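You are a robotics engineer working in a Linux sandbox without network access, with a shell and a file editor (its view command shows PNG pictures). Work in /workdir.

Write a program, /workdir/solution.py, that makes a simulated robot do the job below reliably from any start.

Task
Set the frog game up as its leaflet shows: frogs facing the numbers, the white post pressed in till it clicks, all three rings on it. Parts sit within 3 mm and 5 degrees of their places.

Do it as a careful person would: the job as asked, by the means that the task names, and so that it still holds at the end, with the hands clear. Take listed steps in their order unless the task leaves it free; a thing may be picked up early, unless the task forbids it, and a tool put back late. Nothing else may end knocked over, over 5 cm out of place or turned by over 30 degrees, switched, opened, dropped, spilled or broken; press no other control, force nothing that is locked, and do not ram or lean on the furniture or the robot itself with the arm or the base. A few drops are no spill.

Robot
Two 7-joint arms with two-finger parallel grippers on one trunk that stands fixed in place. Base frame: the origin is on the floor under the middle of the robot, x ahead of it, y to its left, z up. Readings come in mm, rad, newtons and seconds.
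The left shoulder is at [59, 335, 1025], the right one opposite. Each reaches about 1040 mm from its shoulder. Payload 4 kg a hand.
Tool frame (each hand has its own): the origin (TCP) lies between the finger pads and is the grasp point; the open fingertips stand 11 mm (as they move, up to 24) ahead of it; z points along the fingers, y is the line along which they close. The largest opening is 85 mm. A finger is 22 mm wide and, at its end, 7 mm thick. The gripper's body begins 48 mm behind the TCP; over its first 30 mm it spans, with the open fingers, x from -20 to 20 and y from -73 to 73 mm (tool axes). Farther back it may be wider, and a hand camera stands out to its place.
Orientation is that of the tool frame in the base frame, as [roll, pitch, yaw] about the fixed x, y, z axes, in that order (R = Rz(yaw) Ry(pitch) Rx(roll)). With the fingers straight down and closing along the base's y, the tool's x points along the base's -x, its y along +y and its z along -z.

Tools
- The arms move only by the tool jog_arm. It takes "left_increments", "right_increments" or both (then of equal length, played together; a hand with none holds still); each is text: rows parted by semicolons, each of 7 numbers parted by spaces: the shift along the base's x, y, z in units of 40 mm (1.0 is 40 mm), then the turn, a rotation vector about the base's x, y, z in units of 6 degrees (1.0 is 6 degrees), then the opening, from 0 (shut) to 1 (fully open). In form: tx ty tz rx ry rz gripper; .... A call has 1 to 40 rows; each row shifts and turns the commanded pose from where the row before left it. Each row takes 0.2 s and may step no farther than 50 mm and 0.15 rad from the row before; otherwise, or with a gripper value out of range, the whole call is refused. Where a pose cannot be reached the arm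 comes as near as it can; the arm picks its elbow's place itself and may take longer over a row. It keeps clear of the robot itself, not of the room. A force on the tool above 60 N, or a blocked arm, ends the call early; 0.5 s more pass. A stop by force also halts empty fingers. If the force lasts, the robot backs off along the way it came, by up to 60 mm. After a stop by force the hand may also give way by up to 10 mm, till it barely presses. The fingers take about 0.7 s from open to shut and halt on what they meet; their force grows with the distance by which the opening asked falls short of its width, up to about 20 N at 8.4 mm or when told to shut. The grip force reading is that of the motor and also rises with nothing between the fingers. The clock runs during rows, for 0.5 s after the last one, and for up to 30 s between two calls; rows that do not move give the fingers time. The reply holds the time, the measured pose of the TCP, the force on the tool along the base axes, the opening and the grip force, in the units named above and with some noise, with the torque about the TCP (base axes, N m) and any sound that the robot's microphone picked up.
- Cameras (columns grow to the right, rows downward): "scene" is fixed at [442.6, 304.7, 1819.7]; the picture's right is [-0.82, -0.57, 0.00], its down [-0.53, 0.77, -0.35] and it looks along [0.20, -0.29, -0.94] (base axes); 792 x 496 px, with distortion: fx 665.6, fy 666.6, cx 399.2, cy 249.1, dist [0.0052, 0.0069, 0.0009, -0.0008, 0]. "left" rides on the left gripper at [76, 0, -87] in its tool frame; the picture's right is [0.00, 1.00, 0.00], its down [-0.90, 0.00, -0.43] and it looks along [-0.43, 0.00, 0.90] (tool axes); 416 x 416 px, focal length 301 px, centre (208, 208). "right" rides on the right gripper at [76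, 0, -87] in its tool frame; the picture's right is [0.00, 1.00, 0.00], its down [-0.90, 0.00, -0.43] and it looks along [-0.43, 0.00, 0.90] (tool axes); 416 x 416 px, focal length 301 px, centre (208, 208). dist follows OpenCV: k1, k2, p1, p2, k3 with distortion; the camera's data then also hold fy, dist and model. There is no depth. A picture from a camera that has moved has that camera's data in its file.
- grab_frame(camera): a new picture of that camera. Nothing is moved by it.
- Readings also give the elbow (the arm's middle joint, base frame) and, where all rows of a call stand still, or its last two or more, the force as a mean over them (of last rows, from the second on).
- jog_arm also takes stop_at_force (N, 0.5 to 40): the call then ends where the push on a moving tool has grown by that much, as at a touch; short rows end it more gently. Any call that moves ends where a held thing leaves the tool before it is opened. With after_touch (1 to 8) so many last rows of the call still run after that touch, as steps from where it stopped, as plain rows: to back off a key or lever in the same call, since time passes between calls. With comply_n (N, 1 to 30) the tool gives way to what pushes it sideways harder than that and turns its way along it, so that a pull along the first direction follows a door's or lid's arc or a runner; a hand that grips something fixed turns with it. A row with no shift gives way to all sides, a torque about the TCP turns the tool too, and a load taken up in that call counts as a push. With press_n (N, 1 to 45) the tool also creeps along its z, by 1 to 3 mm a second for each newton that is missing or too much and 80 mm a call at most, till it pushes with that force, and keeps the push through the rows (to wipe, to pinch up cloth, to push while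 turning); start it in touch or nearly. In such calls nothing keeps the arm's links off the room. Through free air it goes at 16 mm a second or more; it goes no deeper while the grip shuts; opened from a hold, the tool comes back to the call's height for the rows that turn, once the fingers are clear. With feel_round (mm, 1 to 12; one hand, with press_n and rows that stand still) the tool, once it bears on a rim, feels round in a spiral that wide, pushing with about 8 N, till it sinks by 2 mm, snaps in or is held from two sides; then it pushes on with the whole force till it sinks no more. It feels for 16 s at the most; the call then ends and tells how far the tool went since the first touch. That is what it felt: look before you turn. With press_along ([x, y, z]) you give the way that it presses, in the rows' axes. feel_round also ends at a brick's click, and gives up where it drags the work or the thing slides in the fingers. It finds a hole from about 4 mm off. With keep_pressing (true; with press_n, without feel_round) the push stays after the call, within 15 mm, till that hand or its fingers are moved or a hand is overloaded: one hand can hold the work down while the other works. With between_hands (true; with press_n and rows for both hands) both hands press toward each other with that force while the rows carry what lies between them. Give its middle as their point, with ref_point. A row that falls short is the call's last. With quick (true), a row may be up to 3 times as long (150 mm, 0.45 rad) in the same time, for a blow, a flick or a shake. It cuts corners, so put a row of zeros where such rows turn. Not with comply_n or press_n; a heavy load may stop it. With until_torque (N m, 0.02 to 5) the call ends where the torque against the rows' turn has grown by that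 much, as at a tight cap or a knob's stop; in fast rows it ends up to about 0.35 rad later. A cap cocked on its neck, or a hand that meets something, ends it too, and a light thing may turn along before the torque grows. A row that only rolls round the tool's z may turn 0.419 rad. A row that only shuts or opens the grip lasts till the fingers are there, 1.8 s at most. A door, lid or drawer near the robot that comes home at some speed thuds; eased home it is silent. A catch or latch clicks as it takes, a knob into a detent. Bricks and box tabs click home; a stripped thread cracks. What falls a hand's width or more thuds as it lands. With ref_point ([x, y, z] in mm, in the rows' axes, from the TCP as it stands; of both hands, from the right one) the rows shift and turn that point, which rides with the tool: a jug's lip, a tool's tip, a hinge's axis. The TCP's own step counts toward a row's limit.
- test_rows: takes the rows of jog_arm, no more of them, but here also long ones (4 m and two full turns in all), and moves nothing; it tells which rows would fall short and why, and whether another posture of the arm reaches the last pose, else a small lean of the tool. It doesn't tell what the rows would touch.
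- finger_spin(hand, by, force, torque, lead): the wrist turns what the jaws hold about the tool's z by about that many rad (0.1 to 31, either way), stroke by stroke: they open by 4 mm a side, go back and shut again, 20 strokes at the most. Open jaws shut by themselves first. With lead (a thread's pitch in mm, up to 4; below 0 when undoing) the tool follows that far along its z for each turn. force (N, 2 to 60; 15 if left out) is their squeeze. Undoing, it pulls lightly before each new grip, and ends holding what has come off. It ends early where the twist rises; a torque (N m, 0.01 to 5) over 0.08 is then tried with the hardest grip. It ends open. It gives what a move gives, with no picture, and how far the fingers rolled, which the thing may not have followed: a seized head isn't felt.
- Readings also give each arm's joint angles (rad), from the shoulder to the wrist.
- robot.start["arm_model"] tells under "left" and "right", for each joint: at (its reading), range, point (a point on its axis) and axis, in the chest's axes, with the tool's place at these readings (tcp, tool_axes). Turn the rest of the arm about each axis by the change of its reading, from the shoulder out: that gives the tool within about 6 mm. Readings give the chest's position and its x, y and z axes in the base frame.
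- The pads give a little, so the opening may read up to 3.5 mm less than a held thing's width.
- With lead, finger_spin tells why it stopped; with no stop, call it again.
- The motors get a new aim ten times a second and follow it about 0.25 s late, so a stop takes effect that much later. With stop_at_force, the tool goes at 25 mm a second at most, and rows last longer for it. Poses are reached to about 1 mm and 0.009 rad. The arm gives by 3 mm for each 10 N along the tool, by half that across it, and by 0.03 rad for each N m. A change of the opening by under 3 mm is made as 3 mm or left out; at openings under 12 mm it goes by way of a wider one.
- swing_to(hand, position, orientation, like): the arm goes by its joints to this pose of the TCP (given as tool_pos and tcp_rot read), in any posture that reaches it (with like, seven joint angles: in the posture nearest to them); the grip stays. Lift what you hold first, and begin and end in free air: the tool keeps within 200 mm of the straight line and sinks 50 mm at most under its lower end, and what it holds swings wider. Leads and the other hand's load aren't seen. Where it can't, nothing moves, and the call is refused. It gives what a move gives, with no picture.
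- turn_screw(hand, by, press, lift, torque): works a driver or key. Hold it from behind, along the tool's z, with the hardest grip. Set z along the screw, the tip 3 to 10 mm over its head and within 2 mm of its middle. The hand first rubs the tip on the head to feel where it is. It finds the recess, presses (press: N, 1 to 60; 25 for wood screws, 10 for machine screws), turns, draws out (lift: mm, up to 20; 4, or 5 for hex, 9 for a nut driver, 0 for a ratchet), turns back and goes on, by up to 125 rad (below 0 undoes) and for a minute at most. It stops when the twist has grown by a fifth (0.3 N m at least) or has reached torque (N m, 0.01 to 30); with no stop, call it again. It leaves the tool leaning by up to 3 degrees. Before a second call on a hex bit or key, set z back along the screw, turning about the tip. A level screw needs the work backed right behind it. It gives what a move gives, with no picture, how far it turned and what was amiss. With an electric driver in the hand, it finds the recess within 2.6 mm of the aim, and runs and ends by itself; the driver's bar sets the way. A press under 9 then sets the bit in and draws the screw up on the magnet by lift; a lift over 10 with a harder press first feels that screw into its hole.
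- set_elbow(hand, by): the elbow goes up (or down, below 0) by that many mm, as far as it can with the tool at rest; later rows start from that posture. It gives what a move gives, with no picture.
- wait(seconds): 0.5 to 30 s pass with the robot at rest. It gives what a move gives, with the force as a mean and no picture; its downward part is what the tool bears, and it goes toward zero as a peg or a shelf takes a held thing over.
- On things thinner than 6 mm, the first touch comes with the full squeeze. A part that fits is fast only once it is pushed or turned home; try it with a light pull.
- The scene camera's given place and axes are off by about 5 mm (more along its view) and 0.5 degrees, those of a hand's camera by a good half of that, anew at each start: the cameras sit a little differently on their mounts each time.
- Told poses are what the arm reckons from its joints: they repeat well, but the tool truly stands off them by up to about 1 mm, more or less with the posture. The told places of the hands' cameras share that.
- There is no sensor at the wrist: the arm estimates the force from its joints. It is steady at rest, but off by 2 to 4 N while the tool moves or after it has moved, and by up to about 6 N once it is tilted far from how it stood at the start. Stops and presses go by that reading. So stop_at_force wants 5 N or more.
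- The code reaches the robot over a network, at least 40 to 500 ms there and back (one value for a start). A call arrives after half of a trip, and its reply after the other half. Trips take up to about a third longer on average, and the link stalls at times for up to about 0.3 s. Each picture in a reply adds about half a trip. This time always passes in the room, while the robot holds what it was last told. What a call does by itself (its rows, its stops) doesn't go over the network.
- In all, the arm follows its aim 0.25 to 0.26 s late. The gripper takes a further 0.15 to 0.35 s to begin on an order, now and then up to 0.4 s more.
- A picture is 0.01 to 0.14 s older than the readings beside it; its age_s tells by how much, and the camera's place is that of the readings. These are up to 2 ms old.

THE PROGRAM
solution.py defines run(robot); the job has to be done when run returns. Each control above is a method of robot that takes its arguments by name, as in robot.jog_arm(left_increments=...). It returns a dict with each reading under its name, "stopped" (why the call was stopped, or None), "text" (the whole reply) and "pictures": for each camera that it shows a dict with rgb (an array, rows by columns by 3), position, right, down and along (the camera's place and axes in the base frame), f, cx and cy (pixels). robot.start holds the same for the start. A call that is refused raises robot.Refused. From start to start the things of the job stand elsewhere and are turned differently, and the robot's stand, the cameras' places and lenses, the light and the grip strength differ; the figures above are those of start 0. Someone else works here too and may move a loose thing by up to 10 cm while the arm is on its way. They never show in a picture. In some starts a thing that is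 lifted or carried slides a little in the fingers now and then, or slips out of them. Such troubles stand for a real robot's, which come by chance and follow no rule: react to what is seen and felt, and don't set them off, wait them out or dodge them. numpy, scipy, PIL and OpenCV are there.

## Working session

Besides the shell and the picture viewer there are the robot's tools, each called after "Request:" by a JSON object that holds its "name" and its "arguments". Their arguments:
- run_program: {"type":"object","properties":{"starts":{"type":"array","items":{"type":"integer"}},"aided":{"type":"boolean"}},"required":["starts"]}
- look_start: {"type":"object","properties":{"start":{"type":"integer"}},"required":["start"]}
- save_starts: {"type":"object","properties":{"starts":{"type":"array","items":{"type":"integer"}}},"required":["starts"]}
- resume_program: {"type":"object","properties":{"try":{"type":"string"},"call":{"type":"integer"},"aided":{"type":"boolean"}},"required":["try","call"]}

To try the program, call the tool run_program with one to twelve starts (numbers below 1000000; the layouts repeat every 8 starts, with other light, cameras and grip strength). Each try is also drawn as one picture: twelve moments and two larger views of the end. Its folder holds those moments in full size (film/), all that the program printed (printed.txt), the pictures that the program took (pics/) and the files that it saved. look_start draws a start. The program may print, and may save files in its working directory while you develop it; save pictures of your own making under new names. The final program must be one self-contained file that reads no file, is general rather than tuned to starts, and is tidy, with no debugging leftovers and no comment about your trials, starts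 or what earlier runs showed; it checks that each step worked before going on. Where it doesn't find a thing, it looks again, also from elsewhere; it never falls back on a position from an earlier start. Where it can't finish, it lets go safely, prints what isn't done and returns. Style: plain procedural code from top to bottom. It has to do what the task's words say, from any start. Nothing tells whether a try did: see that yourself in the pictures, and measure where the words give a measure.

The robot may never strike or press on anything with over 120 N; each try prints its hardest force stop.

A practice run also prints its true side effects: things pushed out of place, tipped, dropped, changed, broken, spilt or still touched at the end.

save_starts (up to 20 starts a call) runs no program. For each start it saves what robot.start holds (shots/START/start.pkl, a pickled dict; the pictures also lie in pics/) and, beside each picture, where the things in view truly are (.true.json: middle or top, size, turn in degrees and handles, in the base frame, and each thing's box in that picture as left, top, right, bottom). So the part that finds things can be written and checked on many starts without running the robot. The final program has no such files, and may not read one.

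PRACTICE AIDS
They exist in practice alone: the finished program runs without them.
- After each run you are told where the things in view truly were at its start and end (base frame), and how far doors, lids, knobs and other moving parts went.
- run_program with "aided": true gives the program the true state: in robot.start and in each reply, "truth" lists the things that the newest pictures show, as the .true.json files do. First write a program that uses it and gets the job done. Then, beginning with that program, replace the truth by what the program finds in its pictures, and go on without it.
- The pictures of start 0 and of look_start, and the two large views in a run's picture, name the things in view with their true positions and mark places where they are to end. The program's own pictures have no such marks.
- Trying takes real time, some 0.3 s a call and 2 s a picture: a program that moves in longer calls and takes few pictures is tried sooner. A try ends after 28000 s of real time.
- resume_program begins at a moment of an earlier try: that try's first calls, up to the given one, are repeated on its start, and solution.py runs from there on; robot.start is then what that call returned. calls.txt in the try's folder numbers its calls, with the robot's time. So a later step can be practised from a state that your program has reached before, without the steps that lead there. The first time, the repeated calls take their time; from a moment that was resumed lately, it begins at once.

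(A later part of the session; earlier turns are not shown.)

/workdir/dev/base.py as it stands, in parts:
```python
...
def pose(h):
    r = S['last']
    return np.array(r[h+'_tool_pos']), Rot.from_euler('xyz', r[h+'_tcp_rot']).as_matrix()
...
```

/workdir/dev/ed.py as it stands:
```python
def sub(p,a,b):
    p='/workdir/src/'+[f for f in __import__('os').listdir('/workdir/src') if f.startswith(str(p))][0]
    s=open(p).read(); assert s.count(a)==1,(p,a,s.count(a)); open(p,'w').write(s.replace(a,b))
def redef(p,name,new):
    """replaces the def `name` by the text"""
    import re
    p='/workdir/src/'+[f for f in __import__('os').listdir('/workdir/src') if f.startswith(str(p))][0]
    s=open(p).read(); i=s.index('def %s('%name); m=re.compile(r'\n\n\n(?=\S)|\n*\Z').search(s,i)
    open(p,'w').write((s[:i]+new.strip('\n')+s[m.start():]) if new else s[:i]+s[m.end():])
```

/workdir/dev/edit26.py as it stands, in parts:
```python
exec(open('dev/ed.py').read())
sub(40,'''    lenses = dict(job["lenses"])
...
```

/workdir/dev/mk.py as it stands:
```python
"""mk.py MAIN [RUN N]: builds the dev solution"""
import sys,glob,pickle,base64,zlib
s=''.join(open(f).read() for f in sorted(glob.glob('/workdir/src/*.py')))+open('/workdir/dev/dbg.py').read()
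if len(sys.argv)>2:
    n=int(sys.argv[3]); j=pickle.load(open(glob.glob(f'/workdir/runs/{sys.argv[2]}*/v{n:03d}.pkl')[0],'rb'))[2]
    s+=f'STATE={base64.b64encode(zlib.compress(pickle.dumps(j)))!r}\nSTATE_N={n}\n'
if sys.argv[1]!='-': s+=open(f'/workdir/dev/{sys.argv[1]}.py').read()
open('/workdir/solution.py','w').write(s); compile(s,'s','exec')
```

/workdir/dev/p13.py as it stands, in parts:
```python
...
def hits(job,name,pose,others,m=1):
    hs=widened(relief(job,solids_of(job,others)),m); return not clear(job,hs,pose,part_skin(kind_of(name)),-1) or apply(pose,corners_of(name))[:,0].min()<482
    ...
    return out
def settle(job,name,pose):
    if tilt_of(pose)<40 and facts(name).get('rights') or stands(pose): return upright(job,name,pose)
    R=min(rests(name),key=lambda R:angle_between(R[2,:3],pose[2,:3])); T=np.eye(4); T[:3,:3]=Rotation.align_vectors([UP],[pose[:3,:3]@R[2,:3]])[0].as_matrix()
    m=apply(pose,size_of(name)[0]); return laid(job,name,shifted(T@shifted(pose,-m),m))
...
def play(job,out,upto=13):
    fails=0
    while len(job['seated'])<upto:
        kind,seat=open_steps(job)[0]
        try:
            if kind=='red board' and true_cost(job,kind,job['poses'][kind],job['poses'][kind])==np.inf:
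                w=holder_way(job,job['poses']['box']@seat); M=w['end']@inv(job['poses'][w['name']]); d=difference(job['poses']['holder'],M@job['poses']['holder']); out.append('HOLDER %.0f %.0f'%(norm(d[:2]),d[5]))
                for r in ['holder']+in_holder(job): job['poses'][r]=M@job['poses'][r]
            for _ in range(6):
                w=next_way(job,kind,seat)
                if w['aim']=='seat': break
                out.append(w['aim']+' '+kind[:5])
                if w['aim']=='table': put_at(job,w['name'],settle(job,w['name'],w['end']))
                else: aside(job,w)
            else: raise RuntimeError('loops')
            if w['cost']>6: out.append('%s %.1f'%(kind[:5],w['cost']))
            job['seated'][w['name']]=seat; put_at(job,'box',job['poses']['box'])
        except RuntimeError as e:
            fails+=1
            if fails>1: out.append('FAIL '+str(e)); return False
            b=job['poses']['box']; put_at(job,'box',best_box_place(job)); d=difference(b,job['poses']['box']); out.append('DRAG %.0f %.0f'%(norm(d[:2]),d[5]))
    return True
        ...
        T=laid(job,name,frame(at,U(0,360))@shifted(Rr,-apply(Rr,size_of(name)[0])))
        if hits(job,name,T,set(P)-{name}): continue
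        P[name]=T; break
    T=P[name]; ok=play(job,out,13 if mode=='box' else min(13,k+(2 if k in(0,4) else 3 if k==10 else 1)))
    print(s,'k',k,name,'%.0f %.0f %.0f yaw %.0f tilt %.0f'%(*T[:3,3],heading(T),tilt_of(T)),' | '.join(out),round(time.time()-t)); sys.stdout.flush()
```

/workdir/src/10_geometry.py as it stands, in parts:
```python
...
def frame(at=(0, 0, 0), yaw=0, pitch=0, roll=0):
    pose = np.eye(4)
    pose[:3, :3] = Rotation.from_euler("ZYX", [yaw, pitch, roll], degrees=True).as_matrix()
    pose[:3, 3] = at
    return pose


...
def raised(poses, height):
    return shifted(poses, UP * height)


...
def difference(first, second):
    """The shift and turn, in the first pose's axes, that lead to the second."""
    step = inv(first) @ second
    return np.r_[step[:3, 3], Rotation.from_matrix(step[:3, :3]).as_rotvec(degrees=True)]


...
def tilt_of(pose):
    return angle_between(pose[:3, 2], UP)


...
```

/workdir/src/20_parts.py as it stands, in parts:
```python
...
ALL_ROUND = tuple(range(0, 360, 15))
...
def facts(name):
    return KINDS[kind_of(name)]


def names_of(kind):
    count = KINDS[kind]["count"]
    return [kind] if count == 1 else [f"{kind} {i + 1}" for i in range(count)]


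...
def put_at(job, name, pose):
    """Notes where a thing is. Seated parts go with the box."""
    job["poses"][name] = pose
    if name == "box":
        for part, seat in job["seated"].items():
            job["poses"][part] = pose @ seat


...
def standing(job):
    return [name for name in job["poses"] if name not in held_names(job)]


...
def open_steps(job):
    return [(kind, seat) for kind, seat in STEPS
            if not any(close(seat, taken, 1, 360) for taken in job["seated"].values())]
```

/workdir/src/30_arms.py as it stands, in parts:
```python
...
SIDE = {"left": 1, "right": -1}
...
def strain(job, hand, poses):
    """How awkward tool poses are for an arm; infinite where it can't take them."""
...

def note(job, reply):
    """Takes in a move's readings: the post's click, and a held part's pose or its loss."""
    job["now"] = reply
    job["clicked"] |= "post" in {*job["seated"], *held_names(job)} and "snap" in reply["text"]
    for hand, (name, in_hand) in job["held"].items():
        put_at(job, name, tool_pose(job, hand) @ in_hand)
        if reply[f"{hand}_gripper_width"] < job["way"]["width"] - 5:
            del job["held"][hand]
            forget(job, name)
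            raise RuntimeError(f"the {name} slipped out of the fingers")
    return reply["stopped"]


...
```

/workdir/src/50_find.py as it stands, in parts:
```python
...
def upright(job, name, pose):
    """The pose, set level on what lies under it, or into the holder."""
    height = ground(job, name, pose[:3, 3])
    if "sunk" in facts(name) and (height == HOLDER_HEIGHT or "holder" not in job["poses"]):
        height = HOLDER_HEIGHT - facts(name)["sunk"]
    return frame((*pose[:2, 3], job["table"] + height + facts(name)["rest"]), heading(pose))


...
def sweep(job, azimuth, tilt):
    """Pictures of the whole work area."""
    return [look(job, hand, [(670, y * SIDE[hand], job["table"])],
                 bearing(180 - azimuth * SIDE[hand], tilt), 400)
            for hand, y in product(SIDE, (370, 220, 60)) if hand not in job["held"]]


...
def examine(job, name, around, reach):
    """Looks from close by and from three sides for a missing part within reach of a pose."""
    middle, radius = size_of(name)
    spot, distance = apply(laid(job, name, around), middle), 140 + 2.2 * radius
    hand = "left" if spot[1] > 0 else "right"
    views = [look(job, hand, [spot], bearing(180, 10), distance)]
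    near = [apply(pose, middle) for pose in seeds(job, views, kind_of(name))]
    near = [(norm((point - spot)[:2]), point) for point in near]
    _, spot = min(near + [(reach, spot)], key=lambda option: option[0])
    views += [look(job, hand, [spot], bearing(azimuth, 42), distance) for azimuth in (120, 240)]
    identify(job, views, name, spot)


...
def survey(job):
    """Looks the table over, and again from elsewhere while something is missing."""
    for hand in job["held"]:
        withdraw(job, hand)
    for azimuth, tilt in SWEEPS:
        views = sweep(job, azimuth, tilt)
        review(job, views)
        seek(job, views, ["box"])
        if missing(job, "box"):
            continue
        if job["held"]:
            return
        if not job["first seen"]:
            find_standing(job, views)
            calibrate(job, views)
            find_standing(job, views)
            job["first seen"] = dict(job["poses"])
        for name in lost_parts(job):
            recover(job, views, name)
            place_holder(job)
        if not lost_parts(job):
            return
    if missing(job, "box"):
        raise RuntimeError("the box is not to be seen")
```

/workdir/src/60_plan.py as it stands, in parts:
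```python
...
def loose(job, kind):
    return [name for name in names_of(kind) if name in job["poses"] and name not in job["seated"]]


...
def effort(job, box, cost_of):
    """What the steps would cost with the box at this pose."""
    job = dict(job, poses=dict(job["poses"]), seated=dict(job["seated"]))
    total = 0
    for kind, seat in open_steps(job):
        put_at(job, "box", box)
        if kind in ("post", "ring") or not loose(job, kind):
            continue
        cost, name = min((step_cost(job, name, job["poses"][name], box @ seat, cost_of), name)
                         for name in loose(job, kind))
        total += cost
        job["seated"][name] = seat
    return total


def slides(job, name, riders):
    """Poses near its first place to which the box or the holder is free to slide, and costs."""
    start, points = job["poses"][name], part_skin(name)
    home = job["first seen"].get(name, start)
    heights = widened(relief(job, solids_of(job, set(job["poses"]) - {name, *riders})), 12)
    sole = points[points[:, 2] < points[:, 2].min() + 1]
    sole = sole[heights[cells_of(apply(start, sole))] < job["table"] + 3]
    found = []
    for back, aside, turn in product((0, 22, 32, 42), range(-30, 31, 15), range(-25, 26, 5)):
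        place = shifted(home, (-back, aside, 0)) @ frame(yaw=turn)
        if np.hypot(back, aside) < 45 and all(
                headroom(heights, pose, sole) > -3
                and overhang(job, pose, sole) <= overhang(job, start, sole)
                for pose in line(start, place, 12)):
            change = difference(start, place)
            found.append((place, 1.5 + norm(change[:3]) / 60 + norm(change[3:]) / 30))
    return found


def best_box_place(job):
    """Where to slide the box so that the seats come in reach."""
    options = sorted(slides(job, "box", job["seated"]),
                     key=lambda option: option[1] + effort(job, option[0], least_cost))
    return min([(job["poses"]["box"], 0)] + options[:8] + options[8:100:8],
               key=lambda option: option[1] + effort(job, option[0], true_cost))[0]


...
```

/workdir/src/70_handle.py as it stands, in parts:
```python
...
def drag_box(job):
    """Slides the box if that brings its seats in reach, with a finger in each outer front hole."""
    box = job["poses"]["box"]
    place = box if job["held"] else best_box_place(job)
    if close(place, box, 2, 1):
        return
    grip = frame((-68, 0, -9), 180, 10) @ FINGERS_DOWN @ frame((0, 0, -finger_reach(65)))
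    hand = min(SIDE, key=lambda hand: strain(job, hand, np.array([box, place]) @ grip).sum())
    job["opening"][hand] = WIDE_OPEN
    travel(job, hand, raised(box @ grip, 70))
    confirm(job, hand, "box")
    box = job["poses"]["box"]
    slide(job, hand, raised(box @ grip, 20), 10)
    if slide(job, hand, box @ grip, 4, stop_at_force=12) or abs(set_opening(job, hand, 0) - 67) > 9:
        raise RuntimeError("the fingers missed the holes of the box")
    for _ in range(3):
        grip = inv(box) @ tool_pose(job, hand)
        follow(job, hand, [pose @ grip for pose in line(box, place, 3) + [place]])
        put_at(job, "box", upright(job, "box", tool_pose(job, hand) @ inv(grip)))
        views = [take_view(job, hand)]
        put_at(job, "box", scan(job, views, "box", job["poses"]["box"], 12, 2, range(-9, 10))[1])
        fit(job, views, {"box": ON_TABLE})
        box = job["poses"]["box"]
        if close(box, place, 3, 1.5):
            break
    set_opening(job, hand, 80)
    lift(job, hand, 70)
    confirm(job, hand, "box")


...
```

```bash
cd /workdir; python - <<'E'
exec(open('dev/ed.py').read())
sub(50,'''        if job["held"]:
            return
''','')
sub(50,'''    hand = "left" if spot[1] > 0 else "right"
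''','''    hand = max(free_hands(job), key=lambda hand: SIDE[hand] * spot[1])
''')
sub(50,'''for hand, y in product(SIDE, (370, 220, 60)) if hand not in job["held"]]''','''for hand, y in product(free_hands(job), (370, 220, 60))]''')
sub(30,'''def note(job''','''def free_hands(job):
    return [hand for hand in SIDE if hand not in job["held"]]


def note(job''')
sub(60,'''    total = 0
    for kind, seat in open_steps(job):
''','''    total = sum(min(strain(job, hand, raised(box @ job["way"]["end"] @ inv(in_hand), 25)), 20)
                for hand, (_, in_hand) in job["held"].items())
    for kind, seat in open_steps(job)[len(job["held"]):]:
''')
sub(60,'''for name in names_of(kind) if name in job["poses"] and name not in job["seated"]]''','''for name in names_of(kind) if name in standing(job) and name not in job["seated"]]''')
sub(60,'''set(job["poses"]) - {name, *riders})), 12)''','''set(standing(job)) - {name, *riders})), 12)''')
sub(70,'''    box = job["poses"]["box"]
    place = box if job["held"] else best_box_place(job)
''','''    box, place = job["poses"]["box"], best_box_place(job)
''')
sub(70,'''    hand = min(SIDE, key=lambda hand: strain(job, hand, np.array([box, place]) @ grip).sum())
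''','''    hand = min(free_hands(job), key=lambda hand: strain(job, hand, [box, place] @ grip).sum())
''')
s=open('dev/p13.py').read().replace("T=P[name]; ok=play(","T=P[name]\n    if mode=='box':\n        put_at(job,'box',best_box_place(job)); d=difference(T,P['box']); out.append('drag %.0f %.0f'%(norm(d[:2]),d[5]))\n    ok=play(")
open('dev/p13.py','w').write(s)
E
(timeout 570 python dev/p13.py box 0 70 > v/pa.txt 2>&1) & timeout 570 python dev/p13.py box 1 70 > v/pb.txt 2>&1; wait; cat v/pa.txt v/pb.txt | grep -c .;  cat v/pa.txt v/pb.txt | grep "|"
```

```text
56
12 k 4 box 694 23 804 yaw -6 tilt 0 drag 0 0 | table blue  47
14 k 0 box 721 -110 804 yaw -14 tilt 0 drag 0 0 | table red b 17
30 k 0 box 737 44 804 yaw -4 tilt 0 drag 39 -12 | table red b 17
44 k 4 box 694 23 804 yaw 9 tilt 0 drag 55 -14 | blue  6.6 10
46 k 3 box 749 -113 804 yaw -9 tilt 0 drag 76 -12 | table red b 31
54 k 1 box 742 -113 804 yaw -24 tilt 0 drag 0 0 | table red b 33
5 k 4 box 725 -75 804 yaw -19 tilt 0 drag 62 1 | red b 6.3 18
13 k 7 box 753 -119 804 yaw -12 tilt 0 drag 0 0 | table blue  | table blue  33
31 k 3 box 714 -85 804 yaw -29 tilt 0 drag 0 -0 | table red b 28
47 k 0 box 737 -128 804 yaw -14 tilt 0 drag 0 -0 | table red b 24
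49 k 0 box 679 -120 804 yaw -18 tilt 0 drag 89 3 | aside bridg 57
```

```bash
cd /workdir; cat dev/odd.py; awk 'length>100' src/*.py; (timeout 560 python dev/p13.py part 0 160 > v/pa.txt 2>&1) & timeout 560 python dev/p13.py fall 1 160 > v/pb.txt 2>&1; wait; grep -c . v/pa.txt v/pb.txt;  grep "FAIL\|aside\|table\|Error" v/pa.txt; echo; cat v/pb.txt
```

```text
def prepare(job,kind,seat,f=prepare):
    if kind=='red board' and 'holder' not in job['dragged'] and MODE(job)!=1:
        s0=slides; globals()['slides']=lambda job,n,r:[o for o in s0(job,n,r) if o[1]>(2.7 if MODE(job) else 2.5)]
        w=holder_way(job,job['poses']['box']@seat); globals()['slides']=s0
        h=job['poses']['holder']; print('HOLDER',w['name'],w['hand'],show(h),show(w['end']@inv(job['poses'][w['name']])@h)); drag_holder(job,w); print('NOW',show(job['poses']['holder']))
    f(job,kind,seat)
def next_way(job,kind,seat,f=next_way):
    if MODE(job)<2:
        w=cheapest(dict(choose_grip(job,n,job['poses'][n],job['poses']['box']@seat,False),seats=True) for n in loose(job,kind))
        if w['cost']<np.inf: _way(0,w,job); print('   ODD',f6(difference(np.eye(4),w['grip']))); return w
    return f(job,kind,seat)
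def MODE(job):
    return DBG.setdefault('mode',{4:0,20:1,21:1,7:2}[min((4,20,7),key=lambda a:abs(a-DBG['yaw']))] if DBG['x']<755 else 2)
def survey(job,f=survey):
    f(job); DBG.setdefault('yaw',heading(job['poses']['box'])); DBG.setdefault('x',job['poses']['box'][0,3])
v/pa.txt:80
v/pb.txt:7
38 k 2 big frog 722 335 740 yaw 46 tilt 0 table big f 21
76 k 5 bridge 2 684 -268 740 yaw -20 tilt 0 table bridg 24
112 k 1 small frog 2 795 83 740 yaw -39 tilt 0 DRAG 0 0 | FAIL no grip brings a small frog to its seat 28
116 k 2 big frog 799 170 740 yaw 26 tilt 0 table big f 5
158 k 3 spinner 650 124 755 yaw 26 tilt 0 table spinn 10

1 k 4 bridge 1 647 -46 812 yaw -166 tilt 90 table bridg 13
3 k 10 ring 1 613 -3 818 yaw 108 tilt 90 aside ring | aside ring | aside ring | aside ring | aside ring | aside ring | DRAG 0 0 | aside ring | aside ring | aside ring | aside ring | aside ring | aside ring | FAIL loops 111
5 k 9 post 679 -286 765 yaw 100 tilt 90 aside post | aside post | aside post | aside post | aside post | aside post | DRAG 0 -0 | aside post | aside post | aside post | aside post | aside post | aside post | FAIL loops 64
7 k 12 ring 3 592 37 754 yaw -62 tilt 90 aside ring | aside ring | aside ring | aside ring | aside ring | aside ring | DRAG 0 0 | aside ring | aside ring | aside ring | aside ring | aside ring | aside ring | FAIL loops 104
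9 k 3 spinner 652 59 819 yaw 150 tilt 135 table spinn | table spinn | table spinn | table spinn | table spinn | table spinn | DRAG 0 0 | table spinn | table spinn | table spinn | table spinn | table spinn | table spinn | FAIL loops 104
11 k 1 small frog 2 738 153 785 yaw 90 tilt 157 table small 18
13 k 12 ring 3 575 29 754 yaw -81 tilt 90 table ring | table ring | table ring | table ring | table ring | table ring | DRAG 0 -0 | table ring | table ring | table ring | table ring | table ring | table ring | FAIL loops 104
```

```bash
cd /workdir; python - <<'E'
s=open('dev/p13.py').read()
s=s.replace("def settle(job,name,pose):\n","""def normal(job,name,pose):
    if facts(name)['twins']==ALL_ROUND:
        if 'ring' in name and tilt_of(pose)>170: return upright(job,name,frame(pose[:3,3]))
        return pose@frame(yaw=np.degrees(np.arctan2(pose[2,1],pose[2,0])))
    if name=='spinner' and abs(pose[2,1])<.1: return upright(job,name,frame(pose[:3,3],np.degrees(np.arctan2(-pose[0,1],pose[1,1]))))
    return pose
def settle(job,name,pose): return normal(job,name,settle0(job,name,pose))
def settle0(job,name,pose):
""")
s=s.replace("        if hits(job,name,T,set(P)-{name}): continue\n        P[name]=T; break","        if hits(job,name,T,set(P)-{name}) or ('ring' in name and 80<tilt_of(T)<100 and U()<.8) or (name=='post' and abs(tilt_of(T)-90)>10): continue\n        P[name]=normal(job,name,T); break")
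s=s.replace("for _ in range(6):\n                w=next_way","for _ in range(5):\n                w=next_way")
open('dev/p13.py','w').write(s)
E
(timeout 570 python dev/p13.py fall 0 160 > v/pa.txt 2>&1) & timeout 570 python dev/p13.py fall 1 160 > v/pb.txt 2>&1; wait; cat v/pa.txt v/pb.txt | cut -c1-200
```

```text
0 k 10 ring 1 659 309 740 yaw 0 tilt 0  2
2 k 10 ring 1 688 207 740 yaw 0 tilt 0  2
4 k 9 post 601 -153 745 yaw -136 tilt 90 table post 108
6 k 4 bridge 1 616 -72 846 yaw 67 tilt 171 table bridg | table bridg | table bridg | table bridg | table bridg | DRAG 0 0 | table bridg | table bridg | table bridg | table bridg | table bridg | FAIL l
8 k 9 post 610 -161 745 yaw -160 tilt 90 table post 41
10 k 9 post 699 -354 765 yaw -115 tilt 90  0
1 k 4 bridge 1 647 -46 812 yaw -166 tilt 90 table bridg 11
3 k 10 ring 1 700 262 754 yaw -118 tilt 90  2
5 k 9 post 679 -286 765 yaw 57 tilt 90 post 8.2 12
7 k 12 ring 3 594 -54 818 yaw 173 tilt 90  1
9 k 3 spinner 652 59 819 yaw -30 tilt 0  0
11 k 1 small frog 2 738 153 785 yaw 90 tilt 157 table small 17
13 k 12 ring 3 558 8 754 yaw -98 tilt 90 table ring 86
15 k 12 ring 3 607 70 754 yaw 37 tilt 90  1
17 k 9 post 650 -251 765 yaw 65 tilt 90 post 7.2 17
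19 k 5 bridge 2 561 -341 740 yaw -101 tilt 0  0
21 k 2 big frog 685 203 779 yaw 173 tilt 134 table big f | table big f 80
23 k 0 small frog 1 762 322 767 yaw 71 tilt 128 table small 11
25 k 4 bridge 1 603 -200 748 yaw -30 tilt 90 table bridg 10
27 k 0 small frog 1 746 294 757 yaw -165 tilt 90  2
29 k 12 ring 3 566 53 754 yaw -173 tilt 90  0
31 k 4 bridge 1 654 -92 812 yaw 14 tilt 90 table bridg | table bridg 31
33 k 10 ring 1 631 127 740 yaw 0 tilt 0  2
35 k 0 small frog 1 687 -8 831 yaw -177 tilt 128 table small | table small 50
37 k 1 small frog 2 790 65 831 yaw -74 tilt 128 table small 9
39 k 12 ring 3 571 28 740 yaw 0 tilt 0  0
41 k 5 bridge 2 540 -230 748 yaw -50 tilt 90 table bridg 6
43 k 4 bridge 1 662 -90 812 yaw -146 tilt 90 table bridg 7
45 k 12 ring 3 613 9 804 yaw 53 tilt 0  1
47 k 0 small frog 1 724 286 767 yaw -121 tilt 128 table small | table small 80
49 k 0 small frog 1 718 37 821 yaw 8 tilt 98 table small 9
51 k 3 spinner 650 173 755 yaw -75 tilt 0  0
53 k 9 post 636 -158 745 yaw -60 tilt 90 aside post 59
```

```bash
cd /workdir; sed -i "s|                out.append(w\['aim'\]+' '+kind\[:5\])|                out.append(w['aim']+' '+kind[:5]); os.environ.get('V') and print(show(job['poses'][w['name']]),'>',show(w['end']),round(tilt_of(w['end'])),w['cost'],w['width'],flush=True)|" dev/p13.py; V=1 timeout 200 python dev/p13.py fall 6 7 2>&1 | head -5 | cut -c1-200
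```

```text
(616.4 -71.8 845.7 | 67.1 0.0 -171.4) > (530.0 -246.1 766.5 | 0.0 0.0 -90.0) 90 6.985863414098693 16
(530.0 -228.2 781.7 | 0.0 0.0 -171.4) > (599.5 341.7 766.5 | -30.0 0.0 -90.0) 90 6.776681244676507 16
(608.4 357.3 781.7 | -30.0 0.0 -171.4) > (599.5 341.7 766.5 | -30.0 0.0 -90.0) 90 6.583821968787957 16
(608.4 357.3 781.7 | -30.0 0.0 -171.4) > (599.5 341.7 766.5 | -30.0 0.0 -90.0) 90 6.583821968787957 16
(608.4 357.3 781.7 | -30.0 0.0 -171.4) > (599.5 341.7 766.5 | -30.0 0.0 -90.0) 90 6.583821968787957 16
```

```bash
cd /workdir; python dev/mk.py - 028_start56 172; grep -n "def upgrade" -A5 solution.py | head; grep -n "upgrade(job)" solution.py | cut -c1-200
```

```text
2102:def upgrade(j):
2103-    if 'way' in j and 'seats' in j['way']: j['way']['aim']='seat' if j['way'].pop('seats') else 'table'
2104-    if j.get('calibrated') and not j.get('first seen'): j['first seen']=dict(j['poses'])
2105-    j.setdefault('first seen',{}); j.setdefault('examined',{})
2106-    return j
2107-STATE=b'eJydWAlYE0cU5jSAeKBgrQdGEEFRvBULMiuoq0ZQrIgHiglZSCQkIQeXVUE5dSlWIgoqHvVAKxXxgAJmwlG8QC1y1HoV8UKRIIJylu5ugvWomHY+vjB588+b/73/zc5swvV29TPTotpGmQ2uyxcEy8gOTSwRCIUYW+aGa0tkKLKl0pdseB8e5ivxlggEPG+hQCxbI7NBkYg0aj6KhK5MJloKiiSUkK0Uw41VcB+ht0ggodAK2or+LNeyRhTeH3VvwpADchTWJ3jZNBckYGrn5J9A5INRcPgqWeUT3JpCNRS0qOhieD8KHoAx+fT3JjT8WGU0S3gEBQ9nCckuCjrcX0SZZy/FcBNqQrCIKyZDEAVK1VOyjCgoCiPDqtGfTTegIDWbmoPhA6gpfiIukQyRdzCXLeEQ2fBYRMWH91ePMsVCNWcU/KIirF5svYDLl9CZfD8epsoWrCvae7Tm2xYUVMUvfuDAXoXCJ1RqfVHQfv32oBhbHRQWE5/GC3JQ8FQedPnczBUoaEqU5K3f1IbhRpRbjMcihKKyz3JR5QX5jq6WIcmWYoDhfUVcP87HaoU7q1ZThLSrJybEq/F91Pj35EIMCYkIDiisnAa+e/kDB4XrCPleneh45/4DvRTaar3eRQXfqDoY3l+F/0gwhTaR8rDq+Sh8phIWhc2UcIFE9lUzPlEMKNQiwxKycrzGvNMQwweq5nxOMpPu4X/TTL3ep6JlZtBJ2VBwSbk/c3zf5SgoUBUtCjo5ImJwHwrzR9eGlHc2oaC2F1nZB1FQxt9NaozhvVV+31ON6UjRQRVSN1WakKQQdVnbkQrTKQ5iOpPHEwTTmXSJVMSnM1kCqYQu4WB0UlJrMT2MLvBV+aMR1dF6xxJVDKBKyJhQx4eDiSV0QneuhCvgq+L4pVudK+oOskNHvVWNVHhmiCpmKs0NakW0tD7qYOTwO+snuA+HP8FhmBTXlzBZPEyGD+JLA4Shdt4+AhFmFyDlSbhMkYgZKsN7iX2YPKZIlijD9SkM8Z8tCRVipEXH114WFxsjWyqzYeji2o4yNze3hV1Eoz4YWhIZy8Wgfv2hc+PpMYgsmsDhBmKOQMpjYyLq+aZHJlnGmYAbe4swHwFfLBFJfSSEa85knMZnqzgkyhhaUTIXbZZMtZI2QzdKxpn64eoc+0/XjnMZPMng1LBVka5IhSHHglcnQUrJNOvsQGTEMK5P1YOMM5vjQq7Amfu+fwYxe9ranAXGLFfE9s3ue4mvJYr3Z0txmkCI8bl8PzISDmB4cBYzPKR4Lx7GFxPiUcZPXesx9KIp5+GLrBWc6i4lcM3w3G1n7gTMbK+tN+0dBCN+Oxr4etUr4F5zrc9PY2dBdpHSpoXA0ZI8fnnztS+AF7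nRqy+1gQDn6VWrjYNA+p4beXdMfWGGNKrrNoGDiXMjfEpvQa0eWwMgg+As7okhf3s73kh4TClbXNZUzgaPO7Hio2lssKzTxXr9GV2F3e6dp3fmsmGuFmc6Gclm56vmbw6Iof3K+1HffFMLtpvt7DOigA1Ln6444JgsBlBy1JnEnWZFcLYefaYRQ6JE/Zhc/mfz2V0KU79UCsYZLdvAzO+3AuugLZ+NnfTGJ7Ar10SD2vvhgJOztZsFsYNVquK6LEHIvxTNP3nz5M5+njK6Hpzfe6fzkbACtD+Sjo5Knw4Vga7HXK5FIXKDgyceCyvgPPmeUBI38PIST6v6OTDv1oG72anTFbTSFc6HvYeD8brXN7VHokDnwHJRF5G3N+G5A5PpcYgmecMNRRibzhIwReweucLq/TpPa5XgquvLQd5XM+Flm3kXT20dBRTugZHOkmiktfdcuPZqJri8cZE+iZuVHrnDY9VIcPVFmvPK7YGKS8evNSTmWsF+4eHbFMkj4Gib7CaSa3t14+udaIxmXHtxBNQjoSeiE5n8tU+eK0H0oZxbx7wyYdWb1flPQ6cBPdtdc+IqIhFLTuqFo16ZABbqi0hcHyw072CMLVjR79W9E5cDFSkp+/Zs4kyHWc82nLyyzgaevrGsiiSK531/OGOEhkSNWTwppsoqfVKPdPeX+8xvIfJVaCY11CvMhI0jTMdFWkyEGdmTWkVXIhFd68kS3cJM4BnosIzE/ZFtwjVaYglvGt86nxErVEz2PTNQVjIRcLbLzBc/poOHBU9qSbpWGRdiM+f9D7qTe6S7ws5UP5jIWnns6q+q8EwoNXaf2WXR7hQdcbtl3tityCjb4UMJO2hse6JH4qKL1mYkWOtA/IzBkeO/ChWzPQKGTRa0yM0H6jcbfqULuhI3d5F0/8BLhKmalgFNLOTy+V+og8H92dz1ZvXwt4NozpGbFbDJfe/JxPj7TmsXHTQ9z4hA2JvtSTvwn+JL4a6M80rP5v0pL2k4y25JZiKb07MyrjfXOGVfde8oDi6XCy1bKKYFtdd9S5M0ZKpHPA3+7eD4h6buGLcLlW1KcKhjsI/2uMNgXaHeQC9uk5NF7YOkt4VbEf+To/wIO2x67UjhvGwtTlfvbnWaUWliv78pSLEELrCP2fhavnCAAzrdtU1+WP8iRbOk6Ll/h6em+0pEHE9fKNS7A2rtUzYqQU5eoIUbLAYj7ScZ0WSN8rdL0sOSfbYgL1rZloQdPg+XU7i1dzOfZffqlF85ZVjTMZGBZCTlD98JnjvdZC/KOnavy2nqr+cpog2tIXsOD/tPRL9QoofGZRuKlUAr6yT645FLQDmvrow9jgbbzLyGixIjkbLZZgsJOxQcFlO4IPMO1663b+Uv60Q35XQhEvttvHVqgh5wDPbd0NlXC8RVeVBEr6ZtGHJI0weAiuiUHonqBdVMbctVgtm0R7kdUgU4Omb5HQOmEbSbcRHbHBSFLIl9cZGww/r5wmkk7mbDugnwcoP8wYxNwTTHIKR2wtDUdFNDoGhKWt4c8NaJxkcooqEvb5T9qilRAxbXj+4rEvj1SDVj2sYHT9gvwMtYk2LrbX/CMf4vRUX9X8gjH+T49z8SgxT9rE/aQZvxhfskLnrOUg43oDdorbjtPbFSiLSMuB6/qahBnsDeWjy0zQiabbSnqOb7Ny3TttD0KSUOIO7XFNkv1OrnDlZH2/ics2nRnz1Y7/JYJjMjPBW9PnOwTp9BYyzW9GA1YIm4bD/sC1RTFVMeFns+B3XtaFbV2IfQ8vz+MHxLtVOC/UiXBfpRiHlg4QXCDoYll1eTuFjPVMiwNQRasy+WVY7doEhrDktMfKQNxf3KdnU56MDESi8qs/0YibI6usZFoKLa88ayXDlFlpBeBwtFbaxp2F148lLSXCubGifc2VjvdFU48nv8a0/CDvj5YDuJK64tc2PVjoH33L+xGjecrVicknRzm+XX4Fayx4KCjNFw4r7vmkmq5fpvV+r/nyLomW5HzNOKOOk5GGK2iXFoXT4YdHzX9XPJSlBquvRZMScKKTjFqL8Vuwlyvhp8d8g5JcTWJxeuW50Pol6W3xvvxETGlJTv/uGxEuybu+5IWAgPDFn2M98z5hzYVw0v1KZpRpe45osxpgRjExfC/1C/3S7OLtogVKaz82Kt21sP3ix0UNkXIHt9DUdUjV3t2I3LTt3uKthflKv67qoYNsYsJ967IJcV2qh1vuyBQzeuZ8ofUhfjehyMRxE35DGJV00xhvE/DqNnBfw7mzN2ZCvB/MwTvNaxCriirnfQI/sfwUAePWfuD1EI69TCJ2aTFYCf6R43TK4ETrfPvLiB8mDcqCMnjXxXIwvk0dk2vx+G9n9FVpzNCwfTEhv+GkecgRF3q0qGn9NsG4qJN2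Umj8sSUSrE4jQfHtfHn+jG4TS2iOnnR3QTiFeGsB24bjDxEkm9bfKZAdjHgRLpYPKJOzLA9cgfK3oMfOj4pc5vTOpBLy/TKaOPHcpr6r1NklZTAcyj9rn31TFQTKyhPflp18G8Lqop4ag1wydPsorNy7O23TD/eL5jN747FLU/6GExdG7BTgeNAsd1MX7PV/pudFKnuDpl5Jy8sPtZLiNm/OXQX11lZ622ffv04veOapag8tXbNfiOplwDVZUh+0vXcKN2Nzm0Z+VLdw1rzP2wypBZGrHU86FuSJM4M1wMYsMCle0m94DqFwB91W9BDHOcJhF4S5j+mIxhhxsQfR7GDCK+WOH65OYSy2KlUru/ATmVUhg='
2098:        job=f(robot); job.update(pickle.loads(zlib.decompress(base64.b64decode(STATE)))); upgrade(job); job['now']=robot.start; job['robot']=Spy(robot); job['robot'].n=STATE_N
```

Request:
{"name": "resume_program", "arguments": {"try": "028_start56", "call": 172}}

```text
start 56: the program ran to its end; ended at 1452 s after 376 calls; force stops 0; side effects: none; picture: runs/031_start56/film.png
truly, at the start (base frame, mm): frog game box middle [739.0, -10.0, 786.0], turned -85.0 degrees; red back board middle [719.0, -281.0, 804.0], turned -86.0 degrees; blue side board middle [666.0, -265.0, 791.0], turned -86.0 degrees; brass bridge middle [539.0, -161.0, 761.0], turned -116.0 degrees; blue side board middle [614.0, -269.0, 791.0], turned -86.0 degrees; brass bridge middle [673.0, -435.0, 761.0], turned -55.0 degrees; big brass frog middle [755.0, 268.0, 772.0], turned -59.0 degrees; small brass frog middle [746.0, 349.0, 763.0], turned -65.0 degrees; small brass frog middle [744.0, 158.0, 763.0], turned -100.0 degrees; paddle spinner middle [553.0, 141.0, 755.0], turned -110.0 degrees; throwing ring middle [686.0, 356.0, 744.0], turned -78.0 degrees; throwing ring middle [659.0, 258.0, 744.0], turned -94.0 degrees; throwing ring middle [589.0, 54.0, 744.0], turned -71.0 degrees; white ring post middle [633.0, -367.0, 775.0], turned -86.0 degrees; board holder middle [667.0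, -285.0, 750.0], turned -86.0 degrees
truly, at the end (base frame, mm): frog game box middle [697.0, -35.0, 786.0], turned -104.0 degrees; red back board middle [786.0, -56.0, 852.0], turned -104.0 degrees; blue side board middle [737.0, 59.0, 839.0], turned -14.0 degrees; brass bridge middle [691.0, 30.0, 816.0], turned -104.0 degrees; blue side board middle [689.0, -135.0, 839.0], turned -14.0 degrees; brass bridge middle [663.0, -89.0, 816.0], turned 76.0 degrees; big brass frog middle [742.0, -46.0, 836.0], turned -104.0 degrees; small brass frog middle [760.0, 10.0, 827.0], turned -105.0 degrees; small brass frog middle [732.0, -103.0, 827.0], turned -104.0 degrees; paddle spinner middle [677.0, -30.0, 824.0], turned -104.0 degrees; throwing ring middle [601.0, -105.0, 808.0], turned -80.0 degrees; throwing ring middle [601.0, -106.0, 817.0], turned -96.0 degrees; throwing ring middle [602.0, -107.0, 826.0], turned -71.0 degrees; white ring post middle [601.0, -106.0, 822.0], turned -87.0 degrees; brass roof knob middle [640.0, -540.0, 752.0], turned -90.0 degrees; board holder middle [666.0, -285.0, 750.0], turned -86.0 degrees
The frog game is set up. #548
```

```bash
cd /workdir; head -24 runs/031_start56/log.txt | cut -c1-200; python dev/mk.py -; cp -r src bak/src_031
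```

```text
survey #185 box 698 -22 804 -20; red board 719 -281 745 4; holder 667 -285 740 4; blue board 1 665 -264 745 4; blue board 2 613 -268 745 4; spinner 554 141 755 160; post 633 -367 747 -2; ring 1 589 55
  #188 fit box 0.79 [-0.16 0.12 0.02 -0.00 0.01 -0.01]
  #193 fit box 0.87 [0.07 -0.68 0.08 0.01 0.01 -0.15]
  #195 fit box 0.88 [-0.30 0.52 0.12 0.01 -0.00 0.19]
  #198 fit box 0.81 [0.02 0.15 0.05 0.02 0.00 0.01]
== small frog 2 left cost 8.7 w30 lean 5>45 TABLE (650.0 301.2 749.8 | -90.0 -35.0 0.0) t 674.3 call 198
  #200 fit small frog 2 0.56 [-0.05 0.03 -0.66 -0.37 -0.01 -0.03]
  #210 held small frog 2 0.74 [0.55 -0.27 0.38 0.37 -1.79 0.20]
  #210 held small frog 2 0.74 [0.55 -0.27 0.38 0.37 -1.79 0.20]
  #210 fit small frog 2 0.73 [0.03 0.04 -0.03 0.15 -0.21 0.01]; box 0.65 [-0.00 -0.34 0.32 0.02 0.00 -0.06]
  #214 held small frog 2 0.71 [0.04 0.15 -0.52 0.17 -1.23 0.16]
  #214 held small frog 2 0.70 [-0.28 0.06 -0.47 0.02 0.39 -0.13]
  #214 fit small frog 2 0.70 [0.05 0.10 0.04 0.12 -0.07 0.08]; box 0.66 [0.14 0.18 0.07 0.00 0.00 0.02]
    #217 jog_a [('press', 7)] [-1.3, 0.3, 6.5] 30.4 
    #217 off seat [-0.97 0.28 -0.56 0.11 0.50 -0.04] [-1.3, 0.3, 6.5]
  #219 forget small frog 2 (650.6 301.5 749.0 | -90.1 -34.5 0.1)
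  #225 odd posture left [ 77.  73.  58. 104.  12.  27. -84.] [476.  67. -55.] 265
  #226 identify small frog 2 [649. 298. 763.] -> (650.5 296.5 740.3 | -90.4 0.0 -0.0) tilt 0 score 0.63 
== small frog 2 left cost 0.9 w30 lean 25>25  t 752.8 call 226
  #229 fit small frog 2 0.73 [-0.36 0.31 -0.15 0.00 0.01 -1.85]
  #238 fit box 0.76 [0.74 0.24 -0.14 -0.00 -0.00 0.05]
  #238 held small frog 2 0.75 [0.64 0.14 -0.50 -0.03 -0.23 0.05]
  #238 held small frog 2 0.76 [0.65 0.14 -0.29 -0.02 -0.09 0.12]
  #238 fit small frog 2 0.73 [0.00 0.03 0.20 0.02 0.15 0.16]; box 0.76 [0.00 -0.00 -0.05 -0.00 0.01 0.00]
```

View /workdir/runs/031_start56/film.png

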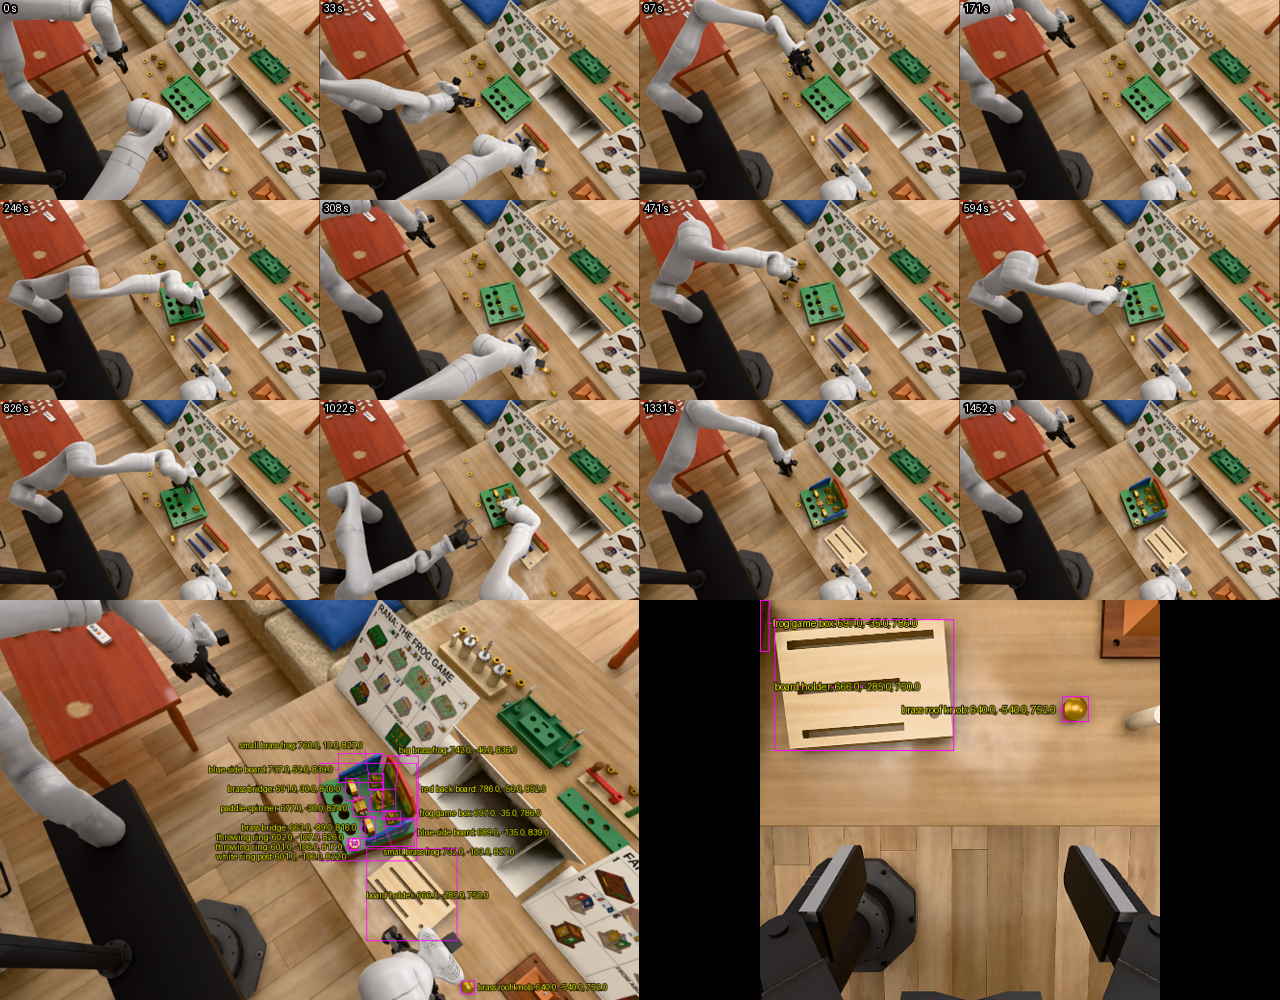

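```bash
cd /workdir; cat > dev/rough.py <<'E'
def drag_box(job): pass
def open_steps(job,f=open_steps): return f(job)[:max(0,2-len(job['seated']))]
E
python dev/mk.py rough 028_start56 172
```

```text
(no output)
```

Request:
{"name": "resume_program", "arguments": {"try": "028_start56", "call": 172}}

```text
start 56: the program ran to its end; ended at 925 s after 96 calls; force stops 0; side effects: none; picture: runs/032_start56/film.png
truly, at the start (base frame, mm): frog game box middle [739.0, -10.0, 786.0], turned -85.0 degrees; red back board middle [719.0, -281.0, 804.0], turned -86.0 degrees; blue side board middle [666.0, -265.0, 791.0], turned -86.0 degrees; brass bridge middle [539.0, -161.0, 761.0], turned -116.0 degrees; blue side board middle [614.0, -269.0, 791.0], turned -86.0 degrees; brass bridge middle [673.0, -435.0, 761.0], turned -55.0 degrees; big brass frog middle [755.0, 268.0, 772.0], turned -59.0 degrees; small brass frog middle [746.0, 349.0, 763.0], turned -65.0 degrees; small brass frog middle [744.0, 158.0, 763.0], turned -100.0 degrees; paddle spinner middle [553.0, 141.0, 755.0], turned -110.0 degrees; throwing ring middle [686.0, 356.0, 744.0], turned -78.0 degrees; throwing ring middle [659.0, 258.0, 744.0], turned -94.0 degrees; throwing ring middle [589.0, 54.0, 744.0], turned -71.0 degrees; white ring post middle [633.0, -367.0, 775.0], turned -86.0 degrees; board holder middle [667.0, -285.0, 750.0], turned -86.0 degrees
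truly, at the end (base frame, mm): frog game box middle [697.0, -22.0, 786.0], turned -110.0 degrees; red back board middle [719.0, -281.0, 804.0], turned -86.0 degrees; blue side board middle [666.0, -265.0, 791.0], turned -86.0 degrees; brass bridge middle [539.0, -161.0, 761.0], turned -116.0 degrees; blue side board middle [614.0, -269.0, 791.0], turned -86.0 degrees; brass bridge middle [673.0, -435.0, 761.0], turned -55.0 degrees; big brass frog middle [755.0, 268.0, 772.0], turned -59.0 degrees; small brass frog middle [764.0, 16.0, 827.0], turned -109.0 degrees; small brass frog middle [725.0, -94.0, 827.0], turned -110.0 degrees; paddle spinner middle [553.0, 141.0, 755.0], turned -110.0 degrees; throwing ring middle [686.0, 356.0, 744.0], turned -78.0 degrees; throwing ring middle [659.0, 258.0, 744.0], turned -94.0 degrees; throwing ring middle [589.0, 54.0, 744.0], turned -71.0 degrees; white ring post middle [633.0, -367.0, 775.0], turned -86.0 degrees; brass roof knob middle [640.0, -540.0, 752.0], turned -90.0 degrees; board holder middle [667.0, -285.0, 750.0], turned -86.0 degrees
Not set up: the post's click #268
```

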